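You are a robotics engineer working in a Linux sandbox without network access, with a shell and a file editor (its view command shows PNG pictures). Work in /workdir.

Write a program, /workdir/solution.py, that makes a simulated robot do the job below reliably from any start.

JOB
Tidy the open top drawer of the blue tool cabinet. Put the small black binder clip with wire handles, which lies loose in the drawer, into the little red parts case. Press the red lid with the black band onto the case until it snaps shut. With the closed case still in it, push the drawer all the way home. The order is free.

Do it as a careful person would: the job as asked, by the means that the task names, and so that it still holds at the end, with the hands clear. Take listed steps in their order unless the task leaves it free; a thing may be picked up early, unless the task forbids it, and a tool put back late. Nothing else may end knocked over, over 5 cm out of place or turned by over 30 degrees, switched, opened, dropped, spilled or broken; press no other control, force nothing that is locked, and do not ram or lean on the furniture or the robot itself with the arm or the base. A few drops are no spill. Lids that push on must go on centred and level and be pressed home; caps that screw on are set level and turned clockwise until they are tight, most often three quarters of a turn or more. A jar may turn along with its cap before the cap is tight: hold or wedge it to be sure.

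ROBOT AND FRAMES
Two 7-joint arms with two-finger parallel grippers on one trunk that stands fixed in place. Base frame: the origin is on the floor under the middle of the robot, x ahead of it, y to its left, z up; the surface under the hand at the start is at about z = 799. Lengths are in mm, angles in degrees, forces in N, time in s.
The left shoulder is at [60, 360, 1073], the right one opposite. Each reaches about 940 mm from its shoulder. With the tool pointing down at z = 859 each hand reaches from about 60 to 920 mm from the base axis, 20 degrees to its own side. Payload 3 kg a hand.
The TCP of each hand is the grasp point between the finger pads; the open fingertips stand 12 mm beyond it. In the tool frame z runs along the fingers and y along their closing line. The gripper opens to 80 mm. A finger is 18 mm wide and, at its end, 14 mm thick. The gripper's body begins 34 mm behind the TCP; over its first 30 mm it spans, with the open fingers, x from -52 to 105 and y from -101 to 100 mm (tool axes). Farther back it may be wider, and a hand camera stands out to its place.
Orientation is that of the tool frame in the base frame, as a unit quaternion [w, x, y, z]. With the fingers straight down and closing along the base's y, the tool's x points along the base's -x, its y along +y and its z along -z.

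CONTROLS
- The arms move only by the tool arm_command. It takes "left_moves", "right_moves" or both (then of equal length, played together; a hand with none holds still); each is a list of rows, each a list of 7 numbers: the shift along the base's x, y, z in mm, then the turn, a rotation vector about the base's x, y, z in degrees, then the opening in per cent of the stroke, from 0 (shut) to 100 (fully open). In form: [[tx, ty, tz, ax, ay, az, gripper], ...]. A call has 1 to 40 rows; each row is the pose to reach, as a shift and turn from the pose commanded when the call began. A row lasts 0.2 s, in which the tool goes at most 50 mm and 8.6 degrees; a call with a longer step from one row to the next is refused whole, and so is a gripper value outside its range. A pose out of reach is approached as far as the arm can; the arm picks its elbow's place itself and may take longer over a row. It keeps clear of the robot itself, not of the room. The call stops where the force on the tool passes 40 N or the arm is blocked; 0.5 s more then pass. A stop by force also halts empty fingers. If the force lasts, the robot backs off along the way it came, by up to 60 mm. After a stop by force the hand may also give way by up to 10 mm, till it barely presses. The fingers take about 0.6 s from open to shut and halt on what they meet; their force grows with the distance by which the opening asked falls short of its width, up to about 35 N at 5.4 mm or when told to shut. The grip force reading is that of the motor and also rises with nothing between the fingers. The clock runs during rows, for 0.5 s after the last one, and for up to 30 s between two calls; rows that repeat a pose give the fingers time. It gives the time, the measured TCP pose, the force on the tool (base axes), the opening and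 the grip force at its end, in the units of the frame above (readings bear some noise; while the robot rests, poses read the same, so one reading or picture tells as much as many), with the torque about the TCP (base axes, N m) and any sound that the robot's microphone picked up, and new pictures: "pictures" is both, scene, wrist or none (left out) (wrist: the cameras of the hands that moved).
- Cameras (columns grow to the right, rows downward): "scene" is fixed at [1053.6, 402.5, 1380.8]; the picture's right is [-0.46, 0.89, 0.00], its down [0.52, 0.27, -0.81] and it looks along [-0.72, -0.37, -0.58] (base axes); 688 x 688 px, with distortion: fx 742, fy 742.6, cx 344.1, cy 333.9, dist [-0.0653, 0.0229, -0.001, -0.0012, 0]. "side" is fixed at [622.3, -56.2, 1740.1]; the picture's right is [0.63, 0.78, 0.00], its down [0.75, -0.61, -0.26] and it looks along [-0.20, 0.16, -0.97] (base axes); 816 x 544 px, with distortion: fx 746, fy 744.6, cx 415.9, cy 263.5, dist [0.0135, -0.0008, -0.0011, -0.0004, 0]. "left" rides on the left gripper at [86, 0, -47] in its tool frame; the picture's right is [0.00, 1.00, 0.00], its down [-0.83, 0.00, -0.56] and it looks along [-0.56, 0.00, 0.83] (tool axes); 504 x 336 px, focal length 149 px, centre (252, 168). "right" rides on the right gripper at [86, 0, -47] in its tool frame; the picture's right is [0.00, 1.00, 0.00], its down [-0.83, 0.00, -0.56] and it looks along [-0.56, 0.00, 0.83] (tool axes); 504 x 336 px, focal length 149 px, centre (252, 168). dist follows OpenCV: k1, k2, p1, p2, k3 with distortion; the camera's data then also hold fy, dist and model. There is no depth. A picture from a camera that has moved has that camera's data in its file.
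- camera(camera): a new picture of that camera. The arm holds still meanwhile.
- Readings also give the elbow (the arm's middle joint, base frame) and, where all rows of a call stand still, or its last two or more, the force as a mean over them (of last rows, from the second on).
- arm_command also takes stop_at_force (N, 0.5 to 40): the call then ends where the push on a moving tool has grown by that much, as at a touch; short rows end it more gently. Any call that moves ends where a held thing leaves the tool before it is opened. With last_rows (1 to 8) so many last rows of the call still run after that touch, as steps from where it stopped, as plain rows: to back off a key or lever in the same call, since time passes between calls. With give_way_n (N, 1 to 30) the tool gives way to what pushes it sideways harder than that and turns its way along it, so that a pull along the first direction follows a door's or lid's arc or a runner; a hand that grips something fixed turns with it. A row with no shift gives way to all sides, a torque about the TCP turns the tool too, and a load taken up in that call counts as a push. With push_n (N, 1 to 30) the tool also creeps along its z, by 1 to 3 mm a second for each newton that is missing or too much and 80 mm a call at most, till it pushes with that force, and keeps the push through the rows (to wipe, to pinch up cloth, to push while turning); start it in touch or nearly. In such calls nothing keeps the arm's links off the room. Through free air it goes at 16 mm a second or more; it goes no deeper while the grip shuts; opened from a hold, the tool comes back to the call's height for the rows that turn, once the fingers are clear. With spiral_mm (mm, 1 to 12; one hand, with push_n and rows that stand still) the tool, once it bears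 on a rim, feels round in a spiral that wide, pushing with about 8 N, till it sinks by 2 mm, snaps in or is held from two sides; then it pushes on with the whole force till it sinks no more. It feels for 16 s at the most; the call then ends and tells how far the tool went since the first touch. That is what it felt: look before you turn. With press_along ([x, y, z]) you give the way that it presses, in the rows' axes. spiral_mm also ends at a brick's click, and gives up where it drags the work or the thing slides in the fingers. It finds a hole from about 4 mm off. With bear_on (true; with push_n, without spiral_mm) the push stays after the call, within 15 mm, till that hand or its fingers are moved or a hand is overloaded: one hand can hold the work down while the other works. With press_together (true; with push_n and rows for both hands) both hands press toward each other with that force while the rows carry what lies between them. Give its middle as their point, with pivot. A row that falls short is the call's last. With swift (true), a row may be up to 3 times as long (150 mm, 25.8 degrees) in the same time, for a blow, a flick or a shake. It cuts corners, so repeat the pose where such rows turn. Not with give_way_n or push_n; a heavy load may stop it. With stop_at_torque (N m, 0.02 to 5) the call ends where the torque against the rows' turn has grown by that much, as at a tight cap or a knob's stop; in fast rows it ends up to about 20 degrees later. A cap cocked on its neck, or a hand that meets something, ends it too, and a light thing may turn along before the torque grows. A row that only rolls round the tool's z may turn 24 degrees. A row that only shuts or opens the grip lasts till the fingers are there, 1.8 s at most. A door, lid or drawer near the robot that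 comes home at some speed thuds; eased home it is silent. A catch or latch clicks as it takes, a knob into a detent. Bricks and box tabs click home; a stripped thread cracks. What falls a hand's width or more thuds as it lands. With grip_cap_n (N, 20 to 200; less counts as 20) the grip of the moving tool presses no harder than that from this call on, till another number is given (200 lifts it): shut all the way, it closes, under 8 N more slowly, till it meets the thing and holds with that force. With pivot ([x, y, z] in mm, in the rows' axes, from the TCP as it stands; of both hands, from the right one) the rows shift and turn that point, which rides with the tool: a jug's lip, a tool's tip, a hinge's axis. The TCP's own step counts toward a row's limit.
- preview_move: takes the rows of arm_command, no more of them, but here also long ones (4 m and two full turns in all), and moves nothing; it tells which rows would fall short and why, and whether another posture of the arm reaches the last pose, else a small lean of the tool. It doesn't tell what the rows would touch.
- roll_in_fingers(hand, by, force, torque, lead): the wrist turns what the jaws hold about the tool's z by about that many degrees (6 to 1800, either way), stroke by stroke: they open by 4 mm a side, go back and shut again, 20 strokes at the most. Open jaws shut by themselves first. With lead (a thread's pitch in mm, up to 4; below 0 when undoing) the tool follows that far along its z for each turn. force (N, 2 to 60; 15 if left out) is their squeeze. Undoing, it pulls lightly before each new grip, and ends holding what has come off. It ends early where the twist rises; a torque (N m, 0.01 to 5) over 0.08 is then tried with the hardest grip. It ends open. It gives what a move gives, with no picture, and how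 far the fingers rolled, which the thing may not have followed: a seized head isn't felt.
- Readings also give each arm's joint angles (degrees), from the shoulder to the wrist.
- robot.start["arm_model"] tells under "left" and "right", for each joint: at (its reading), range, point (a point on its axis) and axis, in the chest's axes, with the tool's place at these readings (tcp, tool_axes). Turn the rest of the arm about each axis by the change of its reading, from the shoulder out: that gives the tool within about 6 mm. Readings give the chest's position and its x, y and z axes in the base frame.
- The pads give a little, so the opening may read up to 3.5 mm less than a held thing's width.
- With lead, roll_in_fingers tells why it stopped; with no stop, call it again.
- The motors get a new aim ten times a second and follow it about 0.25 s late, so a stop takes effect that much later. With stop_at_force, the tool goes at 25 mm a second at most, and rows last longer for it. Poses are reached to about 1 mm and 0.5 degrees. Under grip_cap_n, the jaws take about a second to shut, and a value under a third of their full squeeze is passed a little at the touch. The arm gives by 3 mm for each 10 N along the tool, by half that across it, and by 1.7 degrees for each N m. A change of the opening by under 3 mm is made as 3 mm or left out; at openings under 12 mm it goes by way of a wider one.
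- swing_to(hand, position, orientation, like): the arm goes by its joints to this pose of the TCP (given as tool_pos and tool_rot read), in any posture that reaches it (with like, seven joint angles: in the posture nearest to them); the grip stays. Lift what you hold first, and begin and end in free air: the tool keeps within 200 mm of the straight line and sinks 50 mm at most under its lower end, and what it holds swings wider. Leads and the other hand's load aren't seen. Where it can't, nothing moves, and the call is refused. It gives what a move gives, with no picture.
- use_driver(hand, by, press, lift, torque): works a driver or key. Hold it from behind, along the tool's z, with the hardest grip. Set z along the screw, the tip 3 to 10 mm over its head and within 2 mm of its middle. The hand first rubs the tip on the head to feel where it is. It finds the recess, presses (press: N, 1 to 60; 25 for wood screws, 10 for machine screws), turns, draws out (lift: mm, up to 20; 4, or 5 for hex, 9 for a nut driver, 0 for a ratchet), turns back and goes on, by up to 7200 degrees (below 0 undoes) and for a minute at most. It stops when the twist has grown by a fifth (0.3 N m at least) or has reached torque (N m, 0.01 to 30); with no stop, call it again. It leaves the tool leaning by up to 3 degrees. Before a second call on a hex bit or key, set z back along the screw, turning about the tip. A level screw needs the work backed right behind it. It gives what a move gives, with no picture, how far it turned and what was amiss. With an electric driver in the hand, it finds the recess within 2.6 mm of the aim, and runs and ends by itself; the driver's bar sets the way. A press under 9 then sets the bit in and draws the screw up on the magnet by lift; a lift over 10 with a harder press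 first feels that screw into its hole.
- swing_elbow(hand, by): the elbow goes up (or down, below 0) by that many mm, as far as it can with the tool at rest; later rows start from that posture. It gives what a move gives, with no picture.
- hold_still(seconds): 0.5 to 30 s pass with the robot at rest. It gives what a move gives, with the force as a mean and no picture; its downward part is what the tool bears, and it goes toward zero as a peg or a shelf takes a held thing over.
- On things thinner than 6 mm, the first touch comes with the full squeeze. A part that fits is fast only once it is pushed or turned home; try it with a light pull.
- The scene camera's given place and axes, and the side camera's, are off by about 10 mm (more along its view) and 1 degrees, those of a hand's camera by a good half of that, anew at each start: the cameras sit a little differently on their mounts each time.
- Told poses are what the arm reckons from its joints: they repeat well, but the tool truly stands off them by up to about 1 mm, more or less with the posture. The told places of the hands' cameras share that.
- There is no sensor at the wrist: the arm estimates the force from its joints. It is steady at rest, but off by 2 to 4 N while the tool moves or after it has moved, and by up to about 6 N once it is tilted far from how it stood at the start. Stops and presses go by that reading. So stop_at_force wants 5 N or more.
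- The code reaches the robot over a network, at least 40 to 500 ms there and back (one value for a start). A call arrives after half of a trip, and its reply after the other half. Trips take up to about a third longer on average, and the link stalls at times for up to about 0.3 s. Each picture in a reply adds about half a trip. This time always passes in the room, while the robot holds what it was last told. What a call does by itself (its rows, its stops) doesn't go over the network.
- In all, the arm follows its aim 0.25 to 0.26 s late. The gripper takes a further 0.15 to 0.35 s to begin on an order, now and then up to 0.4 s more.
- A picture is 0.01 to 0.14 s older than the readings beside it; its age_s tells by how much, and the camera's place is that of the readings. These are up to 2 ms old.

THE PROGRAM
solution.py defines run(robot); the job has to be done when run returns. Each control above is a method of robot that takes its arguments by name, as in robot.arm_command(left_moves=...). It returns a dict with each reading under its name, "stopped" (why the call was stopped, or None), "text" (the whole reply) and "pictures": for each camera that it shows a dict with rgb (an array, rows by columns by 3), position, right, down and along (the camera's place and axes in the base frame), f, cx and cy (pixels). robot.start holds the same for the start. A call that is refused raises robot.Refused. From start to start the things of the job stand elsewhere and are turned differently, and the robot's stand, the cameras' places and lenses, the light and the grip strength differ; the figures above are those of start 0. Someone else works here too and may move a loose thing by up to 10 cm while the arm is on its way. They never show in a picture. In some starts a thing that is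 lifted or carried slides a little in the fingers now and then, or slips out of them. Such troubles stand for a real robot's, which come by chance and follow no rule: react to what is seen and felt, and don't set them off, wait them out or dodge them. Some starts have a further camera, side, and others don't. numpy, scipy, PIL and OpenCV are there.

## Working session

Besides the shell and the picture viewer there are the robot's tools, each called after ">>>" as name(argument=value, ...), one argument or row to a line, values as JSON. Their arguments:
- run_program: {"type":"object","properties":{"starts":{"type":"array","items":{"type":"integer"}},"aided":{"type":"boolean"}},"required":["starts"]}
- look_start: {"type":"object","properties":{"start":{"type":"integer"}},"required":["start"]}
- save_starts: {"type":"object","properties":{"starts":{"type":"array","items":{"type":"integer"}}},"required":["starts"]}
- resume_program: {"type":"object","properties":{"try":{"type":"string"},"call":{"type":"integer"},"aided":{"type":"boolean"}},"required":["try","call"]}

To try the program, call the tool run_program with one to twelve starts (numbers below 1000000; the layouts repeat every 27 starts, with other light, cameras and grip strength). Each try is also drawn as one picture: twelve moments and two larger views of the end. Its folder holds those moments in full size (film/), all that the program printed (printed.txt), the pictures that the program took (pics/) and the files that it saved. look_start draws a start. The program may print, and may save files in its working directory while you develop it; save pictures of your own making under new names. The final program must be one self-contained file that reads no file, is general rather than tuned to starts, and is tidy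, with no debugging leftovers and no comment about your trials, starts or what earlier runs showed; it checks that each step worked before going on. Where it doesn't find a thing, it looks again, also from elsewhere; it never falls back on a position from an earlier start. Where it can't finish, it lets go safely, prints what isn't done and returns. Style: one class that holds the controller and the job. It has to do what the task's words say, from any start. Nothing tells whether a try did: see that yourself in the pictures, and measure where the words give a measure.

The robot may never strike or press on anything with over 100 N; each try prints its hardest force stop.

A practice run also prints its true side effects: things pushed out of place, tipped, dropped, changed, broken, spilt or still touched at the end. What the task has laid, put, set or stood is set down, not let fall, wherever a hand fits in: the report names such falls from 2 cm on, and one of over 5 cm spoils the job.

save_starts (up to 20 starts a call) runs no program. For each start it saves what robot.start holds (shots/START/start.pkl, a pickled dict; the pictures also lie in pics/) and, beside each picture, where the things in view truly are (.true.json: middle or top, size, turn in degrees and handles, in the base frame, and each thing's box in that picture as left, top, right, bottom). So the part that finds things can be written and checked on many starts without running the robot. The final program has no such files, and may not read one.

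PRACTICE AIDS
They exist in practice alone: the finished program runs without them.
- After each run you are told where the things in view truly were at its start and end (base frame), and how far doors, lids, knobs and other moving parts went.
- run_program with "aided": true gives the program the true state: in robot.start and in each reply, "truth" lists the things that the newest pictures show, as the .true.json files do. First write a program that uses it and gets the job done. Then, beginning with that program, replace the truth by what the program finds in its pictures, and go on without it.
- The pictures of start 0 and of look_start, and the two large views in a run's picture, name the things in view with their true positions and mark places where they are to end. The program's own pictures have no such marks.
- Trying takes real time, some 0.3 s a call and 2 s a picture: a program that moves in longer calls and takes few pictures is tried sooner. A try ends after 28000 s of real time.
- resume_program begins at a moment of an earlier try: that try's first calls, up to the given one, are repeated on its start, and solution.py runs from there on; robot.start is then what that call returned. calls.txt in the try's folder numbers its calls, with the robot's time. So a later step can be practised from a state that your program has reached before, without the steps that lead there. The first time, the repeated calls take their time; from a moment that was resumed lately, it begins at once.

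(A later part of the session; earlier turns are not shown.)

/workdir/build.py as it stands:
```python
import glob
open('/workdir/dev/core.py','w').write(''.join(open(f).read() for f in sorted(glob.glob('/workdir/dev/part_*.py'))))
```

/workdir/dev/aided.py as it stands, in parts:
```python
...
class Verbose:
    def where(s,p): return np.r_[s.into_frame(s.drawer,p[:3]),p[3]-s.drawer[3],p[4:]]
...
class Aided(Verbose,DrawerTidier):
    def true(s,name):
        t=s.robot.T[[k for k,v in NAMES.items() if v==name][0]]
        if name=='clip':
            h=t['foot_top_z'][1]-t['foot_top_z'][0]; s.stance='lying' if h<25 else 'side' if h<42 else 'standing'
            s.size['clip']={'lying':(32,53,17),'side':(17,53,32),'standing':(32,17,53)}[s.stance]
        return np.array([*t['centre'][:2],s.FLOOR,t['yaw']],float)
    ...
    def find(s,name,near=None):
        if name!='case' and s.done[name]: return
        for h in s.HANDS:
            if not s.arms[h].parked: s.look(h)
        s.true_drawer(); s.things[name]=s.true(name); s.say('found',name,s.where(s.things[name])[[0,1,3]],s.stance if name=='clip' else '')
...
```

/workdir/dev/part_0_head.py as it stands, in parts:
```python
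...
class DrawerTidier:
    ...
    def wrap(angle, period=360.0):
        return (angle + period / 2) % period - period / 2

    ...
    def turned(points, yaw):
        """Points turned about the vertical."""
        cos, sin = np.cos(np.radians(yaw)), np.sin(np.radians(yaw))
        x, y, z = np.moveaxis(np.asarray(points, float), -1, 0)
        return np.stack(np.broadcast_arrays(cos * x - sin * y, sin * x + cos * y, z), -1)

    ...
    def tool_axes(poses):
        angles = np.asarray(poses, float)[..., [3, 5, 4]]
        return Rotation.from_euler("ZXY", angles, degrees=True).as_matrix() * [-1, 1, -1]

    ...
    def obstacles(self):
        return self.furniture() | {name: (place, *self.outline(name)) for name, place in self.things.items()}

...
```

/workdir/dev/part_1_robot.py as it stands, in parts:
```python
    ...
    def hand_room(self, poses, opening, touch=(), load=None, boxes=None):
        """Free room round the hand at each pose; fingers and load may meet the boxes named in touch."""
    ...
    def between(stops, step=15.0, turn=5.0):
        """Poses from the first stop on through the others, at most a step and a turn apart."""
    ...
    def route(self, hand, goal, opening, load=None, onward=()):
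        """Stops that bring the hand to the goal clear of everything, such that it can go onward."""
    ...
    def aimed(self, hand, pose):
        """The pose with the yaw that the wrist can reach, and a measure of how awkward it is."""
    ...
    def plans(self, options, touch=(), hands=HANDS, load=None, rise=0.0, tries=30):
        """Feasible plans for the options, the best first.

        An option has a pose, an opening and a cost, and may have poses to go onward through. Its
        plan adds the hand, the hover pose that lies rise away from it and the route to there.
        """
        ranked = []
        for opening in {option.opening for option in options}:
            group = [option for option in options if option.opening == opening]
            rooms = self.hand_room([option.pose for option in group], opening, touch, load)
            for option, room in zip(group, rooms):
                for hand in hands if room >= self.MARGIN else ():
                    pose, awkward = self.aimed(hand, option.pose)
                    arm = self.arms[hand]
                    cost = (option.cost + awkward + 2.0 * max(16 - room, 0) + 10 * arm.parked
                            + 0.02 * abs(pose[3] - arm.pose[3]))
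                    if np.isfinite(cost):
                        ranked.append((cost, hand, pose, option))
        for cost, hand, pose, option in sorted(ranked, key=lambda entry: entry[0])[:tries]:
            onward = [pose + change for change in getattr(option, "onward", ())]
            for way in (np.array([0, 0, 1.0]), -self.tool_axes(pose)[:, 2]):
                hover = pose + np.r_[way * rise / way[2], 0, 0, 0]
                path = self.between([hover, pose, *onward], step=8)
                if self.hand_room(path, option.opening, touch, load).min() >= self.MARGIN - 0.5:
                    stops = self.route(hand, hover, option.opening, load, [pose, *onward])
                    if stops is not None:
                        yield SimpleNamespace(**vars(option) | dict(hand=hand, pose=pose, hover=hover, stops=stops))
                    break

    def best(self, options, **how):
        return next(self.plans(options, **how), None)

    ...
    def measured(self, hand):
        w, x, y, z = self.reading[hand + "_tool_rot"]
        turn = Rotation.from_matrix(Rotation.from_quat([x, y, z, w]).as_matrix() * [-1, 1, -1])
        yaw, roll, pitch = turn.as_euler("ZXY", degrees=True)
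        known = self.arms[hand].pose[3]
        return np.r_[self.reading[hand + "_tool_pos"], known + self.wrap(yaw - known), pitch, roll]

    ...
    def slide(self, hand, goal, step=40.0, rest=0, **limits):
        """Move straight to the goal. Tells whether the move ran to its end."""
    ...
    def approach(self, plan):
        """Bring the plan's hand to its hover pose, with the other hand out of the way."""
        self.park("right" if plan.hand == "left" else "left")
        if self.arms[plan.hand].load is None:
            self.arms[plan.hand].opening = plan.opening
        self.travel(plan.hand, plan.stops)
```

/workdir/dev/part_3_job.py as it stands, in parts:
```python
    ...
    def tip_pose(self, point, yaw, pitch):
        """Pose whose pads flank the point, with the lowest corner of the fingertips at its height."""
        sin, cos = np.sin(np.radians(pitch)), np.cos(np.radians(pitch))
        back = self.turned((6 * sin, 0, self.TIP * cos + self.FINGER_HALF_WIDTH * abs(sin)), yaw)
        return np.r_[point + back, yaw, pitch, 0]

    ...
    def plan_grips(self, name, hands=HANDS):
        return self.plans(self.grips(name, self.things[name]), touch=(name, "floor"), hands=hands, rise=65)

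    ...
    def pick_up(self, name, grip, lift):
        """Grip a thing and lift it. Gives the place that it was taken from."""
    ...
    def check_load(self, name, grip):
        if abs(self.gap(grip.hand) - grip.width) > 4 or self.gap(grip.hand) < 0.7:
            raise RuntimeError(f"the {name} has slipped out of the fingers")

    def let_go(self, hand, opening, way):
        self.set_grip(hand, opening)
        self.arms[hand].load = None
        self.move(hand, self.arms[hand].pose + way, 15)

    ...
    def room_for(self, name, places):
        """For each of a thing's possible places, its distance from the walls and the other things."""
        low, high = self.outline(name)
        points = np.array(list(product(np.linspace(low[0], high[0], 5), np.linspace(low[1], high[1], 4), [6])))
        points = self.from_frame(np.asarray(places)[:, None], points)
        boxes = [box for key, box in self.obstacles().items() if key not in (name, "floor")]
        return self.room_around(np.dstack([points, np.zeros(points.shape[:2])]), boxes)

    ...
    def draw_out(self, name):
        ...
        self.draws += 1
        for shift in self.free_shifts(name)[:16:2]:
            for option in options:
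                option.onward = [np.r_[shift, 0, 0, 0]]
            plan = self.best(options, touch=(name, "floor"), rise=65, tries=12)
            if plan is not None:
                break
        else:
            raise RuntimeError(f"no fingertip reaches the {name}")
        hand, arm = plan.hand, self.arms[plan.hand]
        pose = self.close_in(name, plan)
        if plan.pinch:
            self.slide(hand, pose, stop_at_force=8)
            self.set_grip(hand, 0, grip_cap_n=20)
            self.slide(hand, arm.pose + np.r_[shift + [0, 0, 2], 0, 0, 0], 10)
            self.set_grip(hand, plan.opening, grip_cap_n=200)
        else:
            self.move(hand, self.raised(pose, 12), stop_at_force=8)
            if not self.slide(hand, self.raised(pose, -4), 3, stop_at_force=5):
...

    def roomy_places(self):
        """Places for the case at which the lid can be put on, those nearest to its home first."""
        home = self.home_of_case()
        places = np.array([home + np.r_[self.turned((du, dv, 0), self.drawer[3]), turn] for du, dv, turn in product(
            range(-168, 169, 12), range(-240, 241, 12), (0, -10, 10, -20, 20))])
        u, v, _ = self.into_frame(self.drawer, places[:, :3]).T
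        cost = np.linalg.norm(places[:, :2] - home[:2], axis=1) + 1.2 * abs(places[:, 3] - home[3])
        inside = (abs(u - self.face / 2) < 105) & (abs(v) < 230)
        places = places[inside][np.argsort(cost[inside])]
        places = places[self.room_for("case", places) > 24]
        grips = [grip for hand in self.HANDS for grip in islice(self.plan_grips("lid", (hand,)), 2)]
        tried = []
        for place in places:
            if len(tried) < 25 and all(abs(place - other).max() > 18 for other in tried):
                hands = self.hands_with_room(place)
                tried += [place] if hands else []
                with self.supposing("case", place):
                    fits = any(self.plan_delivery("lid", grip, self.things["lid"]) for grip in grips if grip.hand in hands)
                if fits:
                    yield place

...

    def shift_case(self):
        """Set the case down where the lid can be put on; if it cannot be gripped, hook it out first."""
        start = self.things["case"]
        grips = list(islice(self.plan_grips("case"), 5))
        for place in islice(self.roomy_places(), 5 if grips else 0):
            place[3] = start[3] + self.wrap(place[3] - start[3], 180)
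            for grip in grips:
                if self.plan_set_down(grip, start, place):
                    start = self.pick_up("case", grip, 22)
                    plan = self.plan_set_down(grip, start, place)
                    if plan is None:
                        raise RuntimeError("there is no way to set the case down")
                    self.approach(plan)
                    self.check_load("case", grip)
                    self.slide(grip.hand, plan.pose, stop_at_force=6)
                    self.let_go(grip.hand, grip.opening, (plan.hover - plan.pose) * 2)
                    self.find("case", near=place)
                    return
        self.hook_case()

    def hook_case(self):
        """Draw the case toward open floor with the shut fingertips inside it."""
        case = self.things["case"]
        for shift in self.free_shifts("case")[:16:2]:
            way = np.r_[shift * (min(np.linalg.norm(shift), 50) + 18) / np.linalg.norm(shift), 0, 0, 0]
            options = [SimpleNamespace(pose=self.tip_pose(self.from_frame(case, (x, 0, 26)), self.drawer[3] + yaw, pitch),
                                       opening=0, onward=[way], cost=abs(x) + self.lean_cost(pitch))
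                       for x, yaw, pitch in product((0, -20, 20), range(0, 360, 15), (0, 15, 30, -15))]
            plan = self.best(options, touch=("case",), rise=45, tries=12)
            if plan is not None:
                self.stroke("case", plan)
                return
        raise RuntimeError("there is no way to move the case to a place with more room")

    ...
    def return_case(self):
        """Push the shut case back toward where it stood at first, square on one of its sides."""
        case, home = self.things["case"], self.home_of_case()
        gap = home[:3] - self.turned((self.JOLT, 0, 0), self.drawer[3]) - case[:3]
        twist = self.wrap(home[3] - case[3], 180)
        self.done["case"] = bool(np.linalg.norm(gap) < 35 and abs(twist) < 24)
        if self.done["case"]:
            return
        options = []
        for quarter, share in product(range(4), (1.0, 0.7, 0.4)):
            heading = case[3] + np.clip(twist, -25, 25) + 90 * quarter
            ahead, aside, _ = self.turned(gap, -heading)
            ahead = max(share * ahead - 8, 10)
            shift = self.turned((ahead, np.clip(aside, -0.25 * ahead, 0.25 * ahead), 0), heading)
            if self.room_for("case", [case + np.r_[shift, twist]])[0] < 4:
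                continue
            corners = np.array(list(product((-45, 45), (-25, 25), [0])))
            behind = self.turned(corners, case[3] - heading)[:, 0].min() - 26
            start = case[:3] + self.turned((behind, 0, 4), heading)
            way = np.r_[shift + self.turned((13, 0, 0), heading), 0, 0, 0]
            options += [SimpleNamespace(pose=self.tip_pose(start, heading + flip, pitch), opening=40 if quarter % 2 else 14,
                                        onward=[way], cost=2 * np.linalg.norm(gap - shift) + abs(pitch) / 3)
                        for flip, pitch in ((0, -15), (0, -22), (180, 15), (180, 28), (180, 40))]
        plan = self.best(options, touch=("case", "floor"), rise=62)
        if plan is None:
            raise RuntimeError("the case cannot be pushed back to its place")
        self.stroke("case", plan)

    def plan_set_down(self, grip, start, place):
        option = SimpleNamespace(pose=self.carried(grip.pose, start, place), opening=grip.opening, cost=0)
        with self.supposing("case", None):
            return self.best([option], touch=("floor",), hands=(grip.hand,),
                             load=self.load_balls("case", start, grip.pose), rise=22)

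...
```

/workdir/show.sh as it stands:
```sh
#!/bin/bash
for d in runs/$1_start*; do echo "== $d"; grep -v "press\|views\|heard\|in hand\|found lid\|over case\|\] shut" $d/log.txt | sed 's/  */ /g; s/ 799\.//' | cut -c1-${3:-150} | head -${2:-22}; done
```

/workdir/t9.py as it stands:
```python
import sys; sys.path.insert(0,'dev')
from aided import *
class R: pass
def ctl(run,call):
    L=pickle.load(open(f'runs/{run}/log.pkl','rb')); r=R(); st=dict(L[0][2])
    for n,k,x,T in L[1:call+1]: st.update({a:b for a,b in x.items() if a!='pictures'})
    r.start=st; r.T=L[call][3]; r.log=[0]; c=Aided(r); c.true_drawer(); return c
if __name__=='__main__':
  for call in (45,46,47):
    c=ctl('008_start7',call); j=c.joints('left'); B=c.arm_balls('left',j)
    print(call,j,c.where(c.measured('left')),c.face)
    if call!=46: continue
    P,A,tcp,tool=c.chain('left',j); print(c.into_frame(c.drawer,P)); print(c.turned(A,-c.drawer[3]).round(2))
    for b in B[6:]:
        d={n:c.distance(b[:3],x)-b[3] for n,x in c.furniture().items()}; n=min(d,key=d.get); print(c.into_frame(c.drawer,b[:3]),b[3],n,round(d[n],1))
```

>>> run_program(
  starts=[2,5,7,8,9,17],
  aided=true,
)

```text
start 2: the program ran to its end; ended at 217 s after 144 calls; force stops 0; side effects: none; picture: runs/013_start2/film.png
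truly, at the start (base frame, mm): binder clip middle [448.0, -38.0, 807.0], turned -40.0 degrees; red fuse case middle [605.0, 55.0, 819.0], turned 124.0 degrees; top tool cabinet drawer middle [451.0, -100.0, 841.0], slid to 330.0 (shut 0.0, open 375.0); lab oven heat dial middle [649.0, -260.0, 1032.0], turned to 0.0 degrees (shut 0.0, open 270.0); lab oven door middle [666.0, -103.0, 1315.0], turned to 0.0 degrees (shut 0.0, open 110.0); fuse case lid middle [480.0, -250.0, 806.0], turned 90.0 degrees
truly, at the end (base frame, mm): binder clip middle [917.0, 89.0, 811.0], turned 23.0 degrees; red fuse case middle [919.0, 87.0, 819.0], turned 124.0 degrees; top tool cabinet drawer middle [781.0, -100.0, 841.0], slid to 0.0 (shut 0.0, open 375.0); lab oven heat dial middle [649.0, -260.0, 1032.0], turned to 0.0 degrees (shut 0.0, open 270.0); second tool cabinet drawer middle [781.0, -100.0, 694.0], slid to 0.0 (shut 0.0, open 375.0); lab oven door middle [666.0, -103.0, 1315.0], turned to 0.0 degrees (shut 0.0, open 110.0); fuse case lid middle [919.0, 87.0, 846.0], turned -56.0 degrees; third tool cabinet drawer middle [781.0, -100.0, 547.0], slid to 0.0 (shut 0.0, open 375.0)
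truly, parts that move: top tool cabinet drawer slides from 0 (shut) to 375 (open) mm: 330 at the start, 0 to 330 on the way, 0 at the end; lab oven heat dial turns from 0 (shut) to 270 (open) degrees: 0 at the start, 0 to 0 on the way, 0 at the end; lab oven door turns from 0 (shut) to 110 (open) degrees: 0 at the start, 0 to 0 on the way, 0 at the end; second tool cabinet drawer slides from 0 (shut) to 375 (open) mm: 0 at the start, 0 to 0 on the way, 0 at the end; third tool cabinet drawer slides from 0 (shut) to 375 (open) mm: 0 at the start, 0 to 0 on the way, 0 at the end
{'clip': True, 'lid': True, 'case': True, 'drawer': True} | setbacks 0 leant 0 cpu 4 s

start 5: the program ran to its end; ended at 141 s after 108 calls; force stops 0; side effects: none; picture: runs/013_start5/film.png
truly, at the start (base frame, mm): binder clip middle [437.0, 177.0, 807.0], turned -160.0 degrees; red fuse case middle [643.0, -163.0, 819.0], turned -108.0 degrees; top tool cabinet drawer middle [501.0, 50.0, 841.0], slid to 330.0 (shut 0.0, open 375.0); lab oven heat dial middle [699.0, -110.0, 1032.0], turned to -0.0 degrees (shut 0.0, open 270.0); lab oven door middle [716.0, 47.0, 1315.0], turned to 0.0 degrees (shut 0.0, open 110.0); fuse case lid middle [530.0, -100.0, 806.0], turned 90.0 degrees
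truly, at the end (base frame, mm): binder clip middle [590.0, -185.0, 811.0], turned 147.0 degrees; red fuse case middle [595.0, -176.0, 819.0], turned -118.0 degrees; top tool cabinet drawer middle [501.0, 50.0, 841.0], slid to 329.9 (shut 0.0, open 375.0); fuse case lid middle [595.0, -176.0, 846.0], turned 61.0 degrees; lab oven heat dial middle [699.0, -110.0, 1032.0], turned to -0.0 degrees (shut 0.0, open 270.0); second tool cabinet drawer middle [831.0, 50.0, 694.0], slid to 0.0 (shut 0.0, open 375.0)
truly, parts that move: top tool cabinet drawer slides from 0 (shut) to 375 (open) mm: 330 at the start, 329.9 to 330 on the way, 329.9 at the end; lab oven heat dial turns from 0 (shut) to 270 (open) degrees: -0 at the start, -0 to -0 on the way, -0 at the end; lab oven door turns from 0 (shut) to 110 (open) degrees: 0 at the start, 0 to 0 on the way, 0 at the end; second tool cabinet drawer slides from 0 (shut) to 375 (open) mm: 0 at the start, 0 to 0 on the way, 0 at the end; third tool cabinet drawer slides from 0 (shut) to 375 (open) mm: 0 at the start, 0 to 0 on the way, 0 at the end
{'clip': True, 'lid': True, 'case': False, 'drawer': False} | setbacks 20 leant 0 cpu 6 s

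start 7: the program ran to its end; ended at 249 s after 105 calls; force stops 0; side effects: none; picture: runs/013_start7/film.png
truly, at the start (base frame, mm): binder clip middle [368.0, 100.0, 807.0], turned 89.0 degrees; red fuse case middle [544.0, 211.0, 819.0], turned 105.0 degrees; top tool cabinet drawer middle [602.0, -35.0, 841.0], slid to 330.0 (shut 0.0, open 375.0); lab oven heat dial middle [855.0, -8.0, 1032.0], turned to -0.0 degrees (shut 0.0, open 270.0); lab oven door middle [756.0, 115.0, 1315.0], turned to 0.0 degrees (shut 0.0, open 110.0); fuse case lid middle [728.0, -120.0, 806.0], turned 135.0 degrees
truly, at the end (base frame, mm): binder clip middle [368.0, 100.0, 807.0], turned 89.0 degrees; red fuse case middle [477.0, 156.0, 819.0], turned 105.0 degrees; top tool cabinet drawer middle [602.0, -35.0, 841.0], slid to 330.0 (shut 0.0, open 375.0); fuse case lid middle [728.0, -120.0, 806.0], turned 135.0 degrees; lab oven heat dial middle [855.0, -8.0, 1032.0], turned to -0.0 degrees (shut 0.0, open 270.0)
truly, parts that move: top tool cabinet drawer slides from 0 (shut) to 375 (open) mm: 330 at the start, 330 to 330 on the way, 330 at the end; lab oven heat dial turns from 0 (shut) to 270 (open) degrees: -0 at the start, -0 to -0 on the way, -0 at the end; lab oven door turns from 0 (shut) to 110 (open) degrees: 0 at the start, 0 to 0 on the way, 0 at the end; second tool cabinet drawer slides from 0 (shut) to 375 (open) mm: 0 at the start, 0 to 0 on the way, 0 at the end
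{'clip': False, 'lid': False, 'case': False, 'drawer': False} | setbacks 24 leant 0 cpu 141 s

start 8: the program ran to its end; ended at 189 s after 103 calls; force stops 0; side effects: none; picture: runs/013_start8/film.png
truly, at the start (base frame, mm): binder clip middle [657.0, 65.0, 807.0], turned 111.0 degrees; red fuse case middle [548.0, 142.0, 819.0], turned -147.0 degrees; top tool cabinet drawer middle [551.0, -100.0, 841.0], slid to 330.0 (shut 0.0, open 375.0); lab oven heat dial middle [749.0, -260.0, 1032.0], turned to -0.0 degrees (shut 0.0, open 270.0); lab oven door middle [766.0, -103.0, 1315.0], turned to 0.0 degrees (shut 0.0, open 110.0); fuse case lid middle [580.0, -250.0, 806.0], turned 90.0 degrees
truly, at the end (base frame, mm): binder clip middle [892.0, 117.0, 811.0], turned -57.0 degrees; red fuse case middle [892.0, 118.0, 819.0], turned -147.0 degrees; top tool cabinet drawer middle [881.0, -100.0, 841.0], slid to 0.0 (shut 0.0, open 375.0); lab oven heat dial middle [749.0, -260.0, 1032.0], turned to -0.0 degrees (shut 0.0, open 270.0); second tool cabinet drawer middle [881.0, -100.0, 694.0], slid to 0.0 (shut 0.0, open 375.0); fuse case lid middle [892.0, 118.0, 846.0], turned -147.0 degrees; lab oven door middle [766.0, -103.0, 1315.0], turned to 0.0 degrees (shut 0.0, open 110.0); third tool cabinet drawer middle [881.0, -100.0, 547.0], slid to 0.0 (shut 0.0, open 375.0)
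truly, parts that move: top tool cabinet drawer slides from 0 (shut) to 375 (open) mm: 330 at the start, -0 to 330 on the way, 0 at the end; lab oven heat dial turns from 0 (shut) to 270 (open) degrees: -0 at the start, -0 to -0 on the way, -0 at the end; lab oven door turns from 0 (shut) to 110 (open) degrees: 0 at the start, 0 to 0 on the way, 0 at the end; second tool cabinet drawer slides from 0 (shut) to 375 (open) mm: 0 at the start, 0 to 0 on the way, 0 at the end; third tool cabinet drawer slides from 0 (shut) to 375 (open) mm: 0 at the start, 0 to 0 on the way, 0 at the end
{'clip': True, 'lid': True, 'case': True, 'drawer': True} | setbacks 0 leant 0 cpu 3 s

start 9: the program ran to its end; ended at 216 s after 129 calls; force stops 0; side effects: none; picture: runs/013_start9/film.png
truly, at the start (base frame, mm): binder clip middle [716.0, 92.0, 807.0], turned 170.0 degrees; red fuse case middle [665.0, 291.0, 819.0], turned -84.0 degrees; top tool cabinet drawer middle [531.0, 105.0, 841.0], slid to 330.0 (shut 0.0, open 375.0); lab oven heat dial middle [558.0, -148.0, 1032.0], turned to -0.0 degrees (shut 0.0, open 270.0); lab oven door middle [681.0, -49.0, 1315.0], turned to 0.0 degrees (shut 0.0, open 110.0); fuse case lid middle [445.0, -21.0, 806.0], turned 45.0 degrees
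truly, at the end (base frame, mm): binder clip middle [900.0, 29.0, 811.0], turned 4.0 degrees; red fuse case middle [897.0, 26.0, 819.0], turned -84.0 degrees; top tool cabinet drawer middle [764.0, -128.0, 841.0], slid to 0.0 (shut 0.0, open 375.0); fuse case lid middle [897.0, 26.0, 846.0], turned -84.0 degrees; lab oven heat dial middle [558.0, -148.0, 1032.0], turned to -0.0 degrees (shut 0.0, open 270.0); second tool cabinet drawer middle [764.0, -128.0, 694.0], slid to 0.0 (shut 0.0, open 375.0); lab oven door middle [681.0, -49.0, 1315.0], turned to 0.0 degrees (shut 0.0, open 110.0); third tool cabinet drawer middle [764.0, -128.0, 547.0], slid to 0.0 (shut 0.0, open 375.0)
truly, parts that move: top tool cabinet drawer slides from 0 (shut) to 375 (open) mm: 330 at the start, -0 to 330 on the way, 0 at the end; lab oven heat dial turns from 0 (shut) to 270 (open) degrees: -0 at the start, -0 to -0 on the way, -0 at the end; lab oven door turns from 0 (shut) to 110 (open) degrees: 0 at the start, 0 to 0 on the way, 0 at the end; second tool cabinet drawer slides from 0 (shut) to 375 (open) mm: 0 at the start, 0 to 0 on the way, 0 at the end; third tool cabinet drawer slides from 0 (shut) to 375 (open) mm: 0 at the start, 0 to 0 on the way, 0 at the end
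{'clip': True, 'lid': True, 'case': True, 'drawer': True} | setbacks 1 leant 0 cpu 8 s

start 17: the program ran to its end; ended at 229 s after 144 calls; force stops 0; side effects: none; picture: runs/013_start17/film.png
truly, at the start (base frame, mm): binder clip middle [566.0, 32.0, 807.0], turned 157.0 degrees; red fuse case middle [688.0, -101.0, 819.0], turned 28.0 degrees; top tool cabinet drawer middle [602.0, 35.0, 841.0], slid to 330.0 (shut 0.0, open 375.0); lab oven heat dial middle [629.0, -219.0, 1032.0], turned to -0.0 degrees (shut 0.0, open 270.0); lab oven door middle [752.0, -120.0, 1315.0], turned to 0.0 degrees (shut 0.0, open 110.0); fuse case lid middle [516.0, -92.0, 806.0], turned 45.0 degrees
truly, at the end (base frame, mm): binder clip middle [904.0, -306.0, 811.0], turned -78.0 degrees; red fuse case middle [891.0, -312.0, 819.0], turned 28.0 degrees; top tool cabinet drawer middle [835.0, -199.0, 841.0], slid to 0.0 (shut 0.0, open 375.0); lab oven heat dial middle [629.0, -219.0, 1032.0], turned to -0.0 degrees (shut 0.0, open 270.0); second tool cabinet drawer middle [835.0, -199.0, 694.0], slid to 0.0 (shut 0.0, open 375.0); fuse case lid middle [891.0, -312.0, 846.0], turned 28.0 degrees; lab oven door middle [752.0, -120.0, 1315.0], turned to 0.0 degrees (shut 0.0, open 110.0); third tool cabinet drawer middle [835.0, -199.0, 547.0], slid to 0.0 (shut 0.0, open 375.0)
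truly, parts that move: top tool cabinet drawer slides from 0 (shut) to 375 (open) mm: 330 at the start, 0 to 330 on the way, 0 at the end; lab oven heat dial turns from 0 (shut) to 270 (open) degrees: -0 at the start, -0 to -0 on the way, -0 at the end; lab oven door turns from 0 (shut) to 110 (open) degrees: 0 at the start, 0 to 0 on the way, 0 at the end; second tool cabinet drawer slides from 0 (shut) to 375 (open) mm: 0 at the start, 0 to 0 on the way, 0 at the end; third tool cabinet drawer slides from 0 (shut) to 375 (open) mm: 0 at the start, 0 to 0 on the way, 0 at the end
{'clip': True, 'lid': True, 'case': True, 'drawer': True} | setbacks 2 leant 0 cpu 16 s
```

```bash
cd /workdir && ./show.sh 013 22 | grep -v "found clip.*lying\|\] clip \|\] lid " | awk '!seen[substr($0,index($0,"]")+1)]++ || /==/'
```

```text
== runs/013_start17
[26 t=45] pick case right [243.4 -75.8 840.9 163. 42. 0. ] w 3
setback: the case does not lie where it was expected
[29 t=52] found case [ 243. -114.6 73. ] 
[31 t=52] pick case right [254.2 -72.5 839.9 -17. -15. 0. ] w 3
setback: there is no way to set the case down
[48 t=80] pick case right [ 230.3 -156.2 838. -17. 0. 0. ] w 3
[60 t=98] found case [200.6 -35.4 73. ] 
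[60 t=98] pinch clip [ 79.7 -27.6 202. ] left [ 79.7 -27.6 812.5 -158. 0. 0. ] open 80.0 by [37.6 13.7 0. ]
[75 t=131] pick clip left [109.7 3.3 814. -53. 0. 0. ] w 32
[89 t=152] pick lid left [ 132. -150.6 814. -90. 0. 0. ] w 52
[109 t=181] stroke case [200.6 -35.4 73. ] left [149.7 -19.8 817.5 -17. -22. 0. ] open 40 by [24.4 -4.4 0. ]
[118 t=192] found case [209.1 -36.8 73. ] 
[118 t=192] stroke case [209.1 -36.8 73. ] left [158.1 -21.2 817.5 -17. -22. 0. ] open 40 by [22.7 -4.3 0. ]
[127 t=200] found case [215.4 -38.9 73. ] 
[127 t=200] stroke case [215.4 -38.9 73. ] left [164.5 -23.3 817.5 -17. -22. 0. ] open 40 by [22.7 -4.3 0. ]
== runs/013_start2
[25 t=43] pick case right [231.4 190.2 839.9 34. -15. 0. ] w 3
[37 t=62] found case [185. 155. 124.] 
[37 t=62] pick clip right [ 90.4 50.5 816.9 50. 30. 0. ] w 32
[51 t=82] pick lid right [ 132. -150. 814. 90. 0. 0.] w 52
[70 t=114] stroke case [185. 155. 124.] left [ 140.4 124.9 817.8 -146. 28. 0. ] open 40 by [23.6 11.9 0. ]
[82 t=136] found case [194. 160. 125.] 
[82 t=136] stroke case [194. 160. 125.] left [ 148.7 129.5 817.8 -146. 28. 0. ] open 40 by [20.5 10.8 0. ]
[91 t=146] found case [200. 164. 124.] 
[91 t=146] stroke case [200. 164. 124.] left [ 155.4 133.9 817.8 -146. 28. 0. ] open 40 by [20.5 10.8 0. ]
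[100 t=156] found case [207. 168. 124.] 
[100 t=156] stroke case [207. 168. 124.] left [ 162.4 137.9 817.8 -146. 28. 0. ] open 40 by [21.7 11.2 0. ]
[109 t=165] found case [215. 174. 124.] 
[109 t=165] stroke case [215. 174. 124.] left [ 170.4 143.9 817.8 -146. 28. 0. ] open 40 by [20.5 10.8 0. ]
[118 t=174] found case [222. 178. 124.] 
[118 t=174] stroke case [222. 178. 124.] left [ 177.4 147.9 817.8 -146. 28. 0. ] open 40 by [20.5 10.8 0. ]
[127 t=184] found case [228. 183. 124.] 
[127 t=184] stroke case [228. 183. 124.] left [ 183.4 152.9 817.8 -146. 28. 0. ] open 40 by [20.5 10.8 0. ]
[136 t=193] found case [235. 187. 124.] 
{'clip': True, 'lid': True, 'case': True, 'drawer': True}
== runs/013_start5
[26 t=43] pick case right [ 257. -171.1 839.9 -18. -15. 0. ] w 3
[39 t=61] found case [ 197. -225. -118.] 
[39 t=61] pinch clip [ 39. 127. -160.] left [ 44.2 128.9 815.2 -170. -25. 0. ] open 80.0 by [ 99.6 -83.6 0. ]
[53 t=92] pick clip left [127.9 45.7 814. -80. 0. 0. ] w 32
[68 t=112] pick lid left [ 132. -150. 814. -90. 0. 0.] w 52
setback: the case cannot be pushed back to its place
[89 t=137] found case [ 197. -226. -118.] 
== runs/013_start7
[26 t=58] pick case left [214.2 177.3 838. -30. 0. 0. ] w 3
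[34 t=76] found case [149.7 223.4 60. ] 
setback: no fingertip reaches the clip
== runs/013_start8
[25 t=45] stroke case [ 100. 242. -147.] right [101.5 239.4 839.9 -60. 30. 0. ] open 0 by [ 11.8 -67. 0. ]
[34 t=58] found case [ 117. 189. -149.] 
[34 t=58] pick clip left [225.8 171.5 814. 21. 0. 0. ] w 32
[53 t=101] pick lid right [ 132. -150. 814. -90. 0. 0.] w 52
[77 t=145] stroke case [ 117. 189. -149.] right [147.2 142.6 817.8 -57. 28. 0. ] open 40 by [-12.2 25.7 0. ]
[86 t=157] found case [ 111. 200. -147.] 
[86 t=157] stroke case [ 111. 200. -147.] right [140.9 154. 818. -57. 40. 0. ] open 40 by [-15.1 34.2 0. ]
[95 t=166] found case [ 99. 218. -147.] 
== runs/013_start9
[24 t=41] pick case left [ 88. 208.7 835.9 -39. 30. 0. ] w 50
[41 t=74] found case [ 90.3 190.9 -39. ] 
[41 t=74] pick clip left [231. 138.8 816.9 125. 30. 0. ] w 32
setback: the clip does not lie where it was expected
[50 t=84] pinch clip [272.7 56.6 215. ] left [265.8 56.7 814.4 15. -15. 0. ] open 80.0 by [-94. 34.2 0. ]
[62 t=107] pick clip left [177.6 92.9 814. -73. 0. 0. ] w 32
[77 t=130] pick lid left [ 131.3 -149.9 814. -90. 0. 0. ] w 52
[100 t=169] stroke case [ 91. 190.2 -39. ] left [148.3 143.8 817.8 -39. 28. 0. ] open 14 by [-17.1 17.5 0. ]
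[112 t=185] found case [ 83.9 197.3 -39. ] 
[112 t=185] stroke case [ 83.9 197.3 -39. ] left [141.3 150.8 817.8 -39. 28. 0. ] open 14 by [-16.3 16.4 0. ]
[121 t=195] found case [ 76.8 202.9 -39. ] 
```

```bash
cd /workdir && python3 - <<'E'
s=open('dev/part_1_robot.py').read()
old=s[s.index("        for cost, hand, pose, option in sorted(ranked"):s.index("    def best(")]
new='''        unmoved = {name: box for name, box in self.obstacles().items() if name not in touch or name == "floor"}
        for cost, hand, pose, option in sorted(ranked, key=lambda entry: entry[0])[:tries]:
            onward = [pose + change for change in getattr(option, "onward", ())]
            if onward and self.hand_room(self.between([pose, *onward], step=8), option.opening, touch, load,
                                         unmoved).min() < self.MARGIN - 0.5:
                continue
            for way in (np.array([0, 0, 1.0]), -self.tool_axes(pose)[:, 2]):
                hover = pose + np.r_[way * rise / way[2], 0, 0, 0]
                path = self.between([hover, pose], step=8)
                if self.hand_room(path, option.opening, touch, load).min() >= self.MARGIN - 0.5:
                    stops = self.route(hand, hover, option.opening, load, [pose, *onward])
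                    if stops is not None:
                        yield SimpleNamespace(**vars(option) | dict(hand=hand, pose=pose, hover=hover, stops=stops))
                    break

'''
s=s.replace(old,new)
open('dev/part_1_robot.py','w').write(s)
s=open('dev/part_3_job.py').read()
s=s.replace('''        else:
            raise RuntimeError(f"no fingertip reaches the {name}")
''','''        else:
            self.shift_case(away_from=place)
            return
''')
s=s.replace('''    def roomy_places(self):
        """Places for the case at which the lid can be put on, those nearest to its home first."""''','''    def roomy_places(self, away_from):
        """Places for the case at which the lid can be put on, those nearest to its home first."""''')
s=s.replace('''        places = places[inside][np.argsort(cost[inside])]
''','''        if away_from is not None:
            now = np.linalg.norm((self.things["case"] - away_from)[:2])
            inside &= np.linalg.norm((places - away_from)[:, :2], axis=1) > now + 60
        places = places[inside][np.argsort(cost[inside])]
''')
a=s.index("    def shift_case(self):"); b=s.index("    def hook_case(")
s=s[:a]+'''    def shift_case(self, away_from=None):
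        """Set the case down where the lid can be put on; if it cannot be gripped, hook it out first."""
        start = self.things["case"]
        grips = list(islice(self.plan_grips("case"), 5))
        places = list(islice(self.roomy_places(away_from), 5 if grips else 0))
        for place in places:
            place[3] = start[3] + self.wrap(place[3] - start[3], 180)
        grip = next((grip for place in places for grip in grips if self.plan_set_down(grip, start, place)), None)
        if grip is None:
            self.hook_case()
            return
        start = self.pick_up("case", grip, 22)
        for place in places:
            plan = self.plan_set_down(grip, start, place)
            if plan is not None:
                self.approach(plan)
                self.check_load("case", grip)
                self.slide(grip.hand, plan.pose, stop_at_force=6)
                self.let_go(grip.hand, grip.opening, (plan.hover - plan.pose) * 2)
                self.find("case", near=place)
                return
        raise RuntimeError("there is no way to set the case down")

'''+s[b:]
s=s.replace("for quarter, share in product(range(4), (1.0, 0.7, 0.4)):","for quarter, share in product(range(4), (1.0, 0.75, 0.5)):")
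s=s.replace("ahead = max(share * ahead - 8, 10)","ahead = max(share * ahead - 4, 10)")
s=s.replace('''            if self.room_for("case", [case + np.r_[shift, twist]])[0] < 4:
                continue''','''            if self.room_for("case", [case + np.r_[shift, twist]])[0] < 4 or gap @ shift < -200:
                continue''')
open('dev/part_3_job.py','w').write(s)
E
python3 build.py; cat > t14.py <<'E'
from t9 import *
import time
c=ctl('013_start5',89); c.things={'case':c.true('case')}; c.size['case']=(92,52,53.5); c.case_home=np.array([245,-213,799,-108.])
for h in c.HANDS: c.arms[h].pose=c.aimed(h,c.measured(h))[0]; c.arms[h].parked=abs(c.arms[h].pose[1])>440
c.stroke=lambda n,p: print(p.hand,c.where(p.pose),p.onward[0],p.cost)
c.return_case()
E
python3 t14.py
```

```text
Traceback (most recent call last):
  File "/workdir/t14.py", line 6, in <module>
    c.return_case()
    ~~~~~~~~~~~~~^^
  File "/workdir/dev/core.py", line 812, in return_case
    raise RuntimeError("the case cannot be pushed back to its place")
RuntimeError: the case cannot be pushed back to its place
```

```bash
cd /workdir && python3 - <<'E'
s=open('dev/part_3_job.py').read()
a=s.index("            start = case[:3] + self.turned((behind, 0, 4), heading)"); b=s.index('        plan = self.best(options, touch=("case", "floor"), rise=62)')
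s=s[:a]+'''            way = np.r_[shift + self.turned((14, 0, 0), heading), 0, 0, 0]
            pushers = [(0, 0, 14)] + [(0, offset, 36) for offset in (0, -14, 14)] * (quarter % 2)
            pushers += [(skew, 0, 0) for skew in (-20, 20, -40, 40, -60, 60)]
            for (skew, offset, opening), (flip, pitch) in product(pushers, ((0, -15), (0, -24), (180, 15), (180, 28), (180, 40))):
                pose = self.tip_pose(case[:3] + self.turned((behind, offset, 4), heading), heading + skew + flip, pitch)
                cost = 2 * np.linalg.norm(gap - shift) + abs(pitch) / 3 + abs(skew) + abs(offset) - opening / 3
                options.append(SimpleNamespace(pose=pose, opening=opening, onward=[way], cost=cost))
'''+s[b:]
s=s.replace("[:, 0].min() - 26","[:, 0].min() - 28")
open('dev/part_3_job.py','w').write(s)
E
python3 build.py; python3 t14.py
```

```text
left [ 138.3 -206.4  816.9 -218.    15.     0. ] [44.2 -6.5  0.   0.   0.   0. ] 60.3533504098605
```

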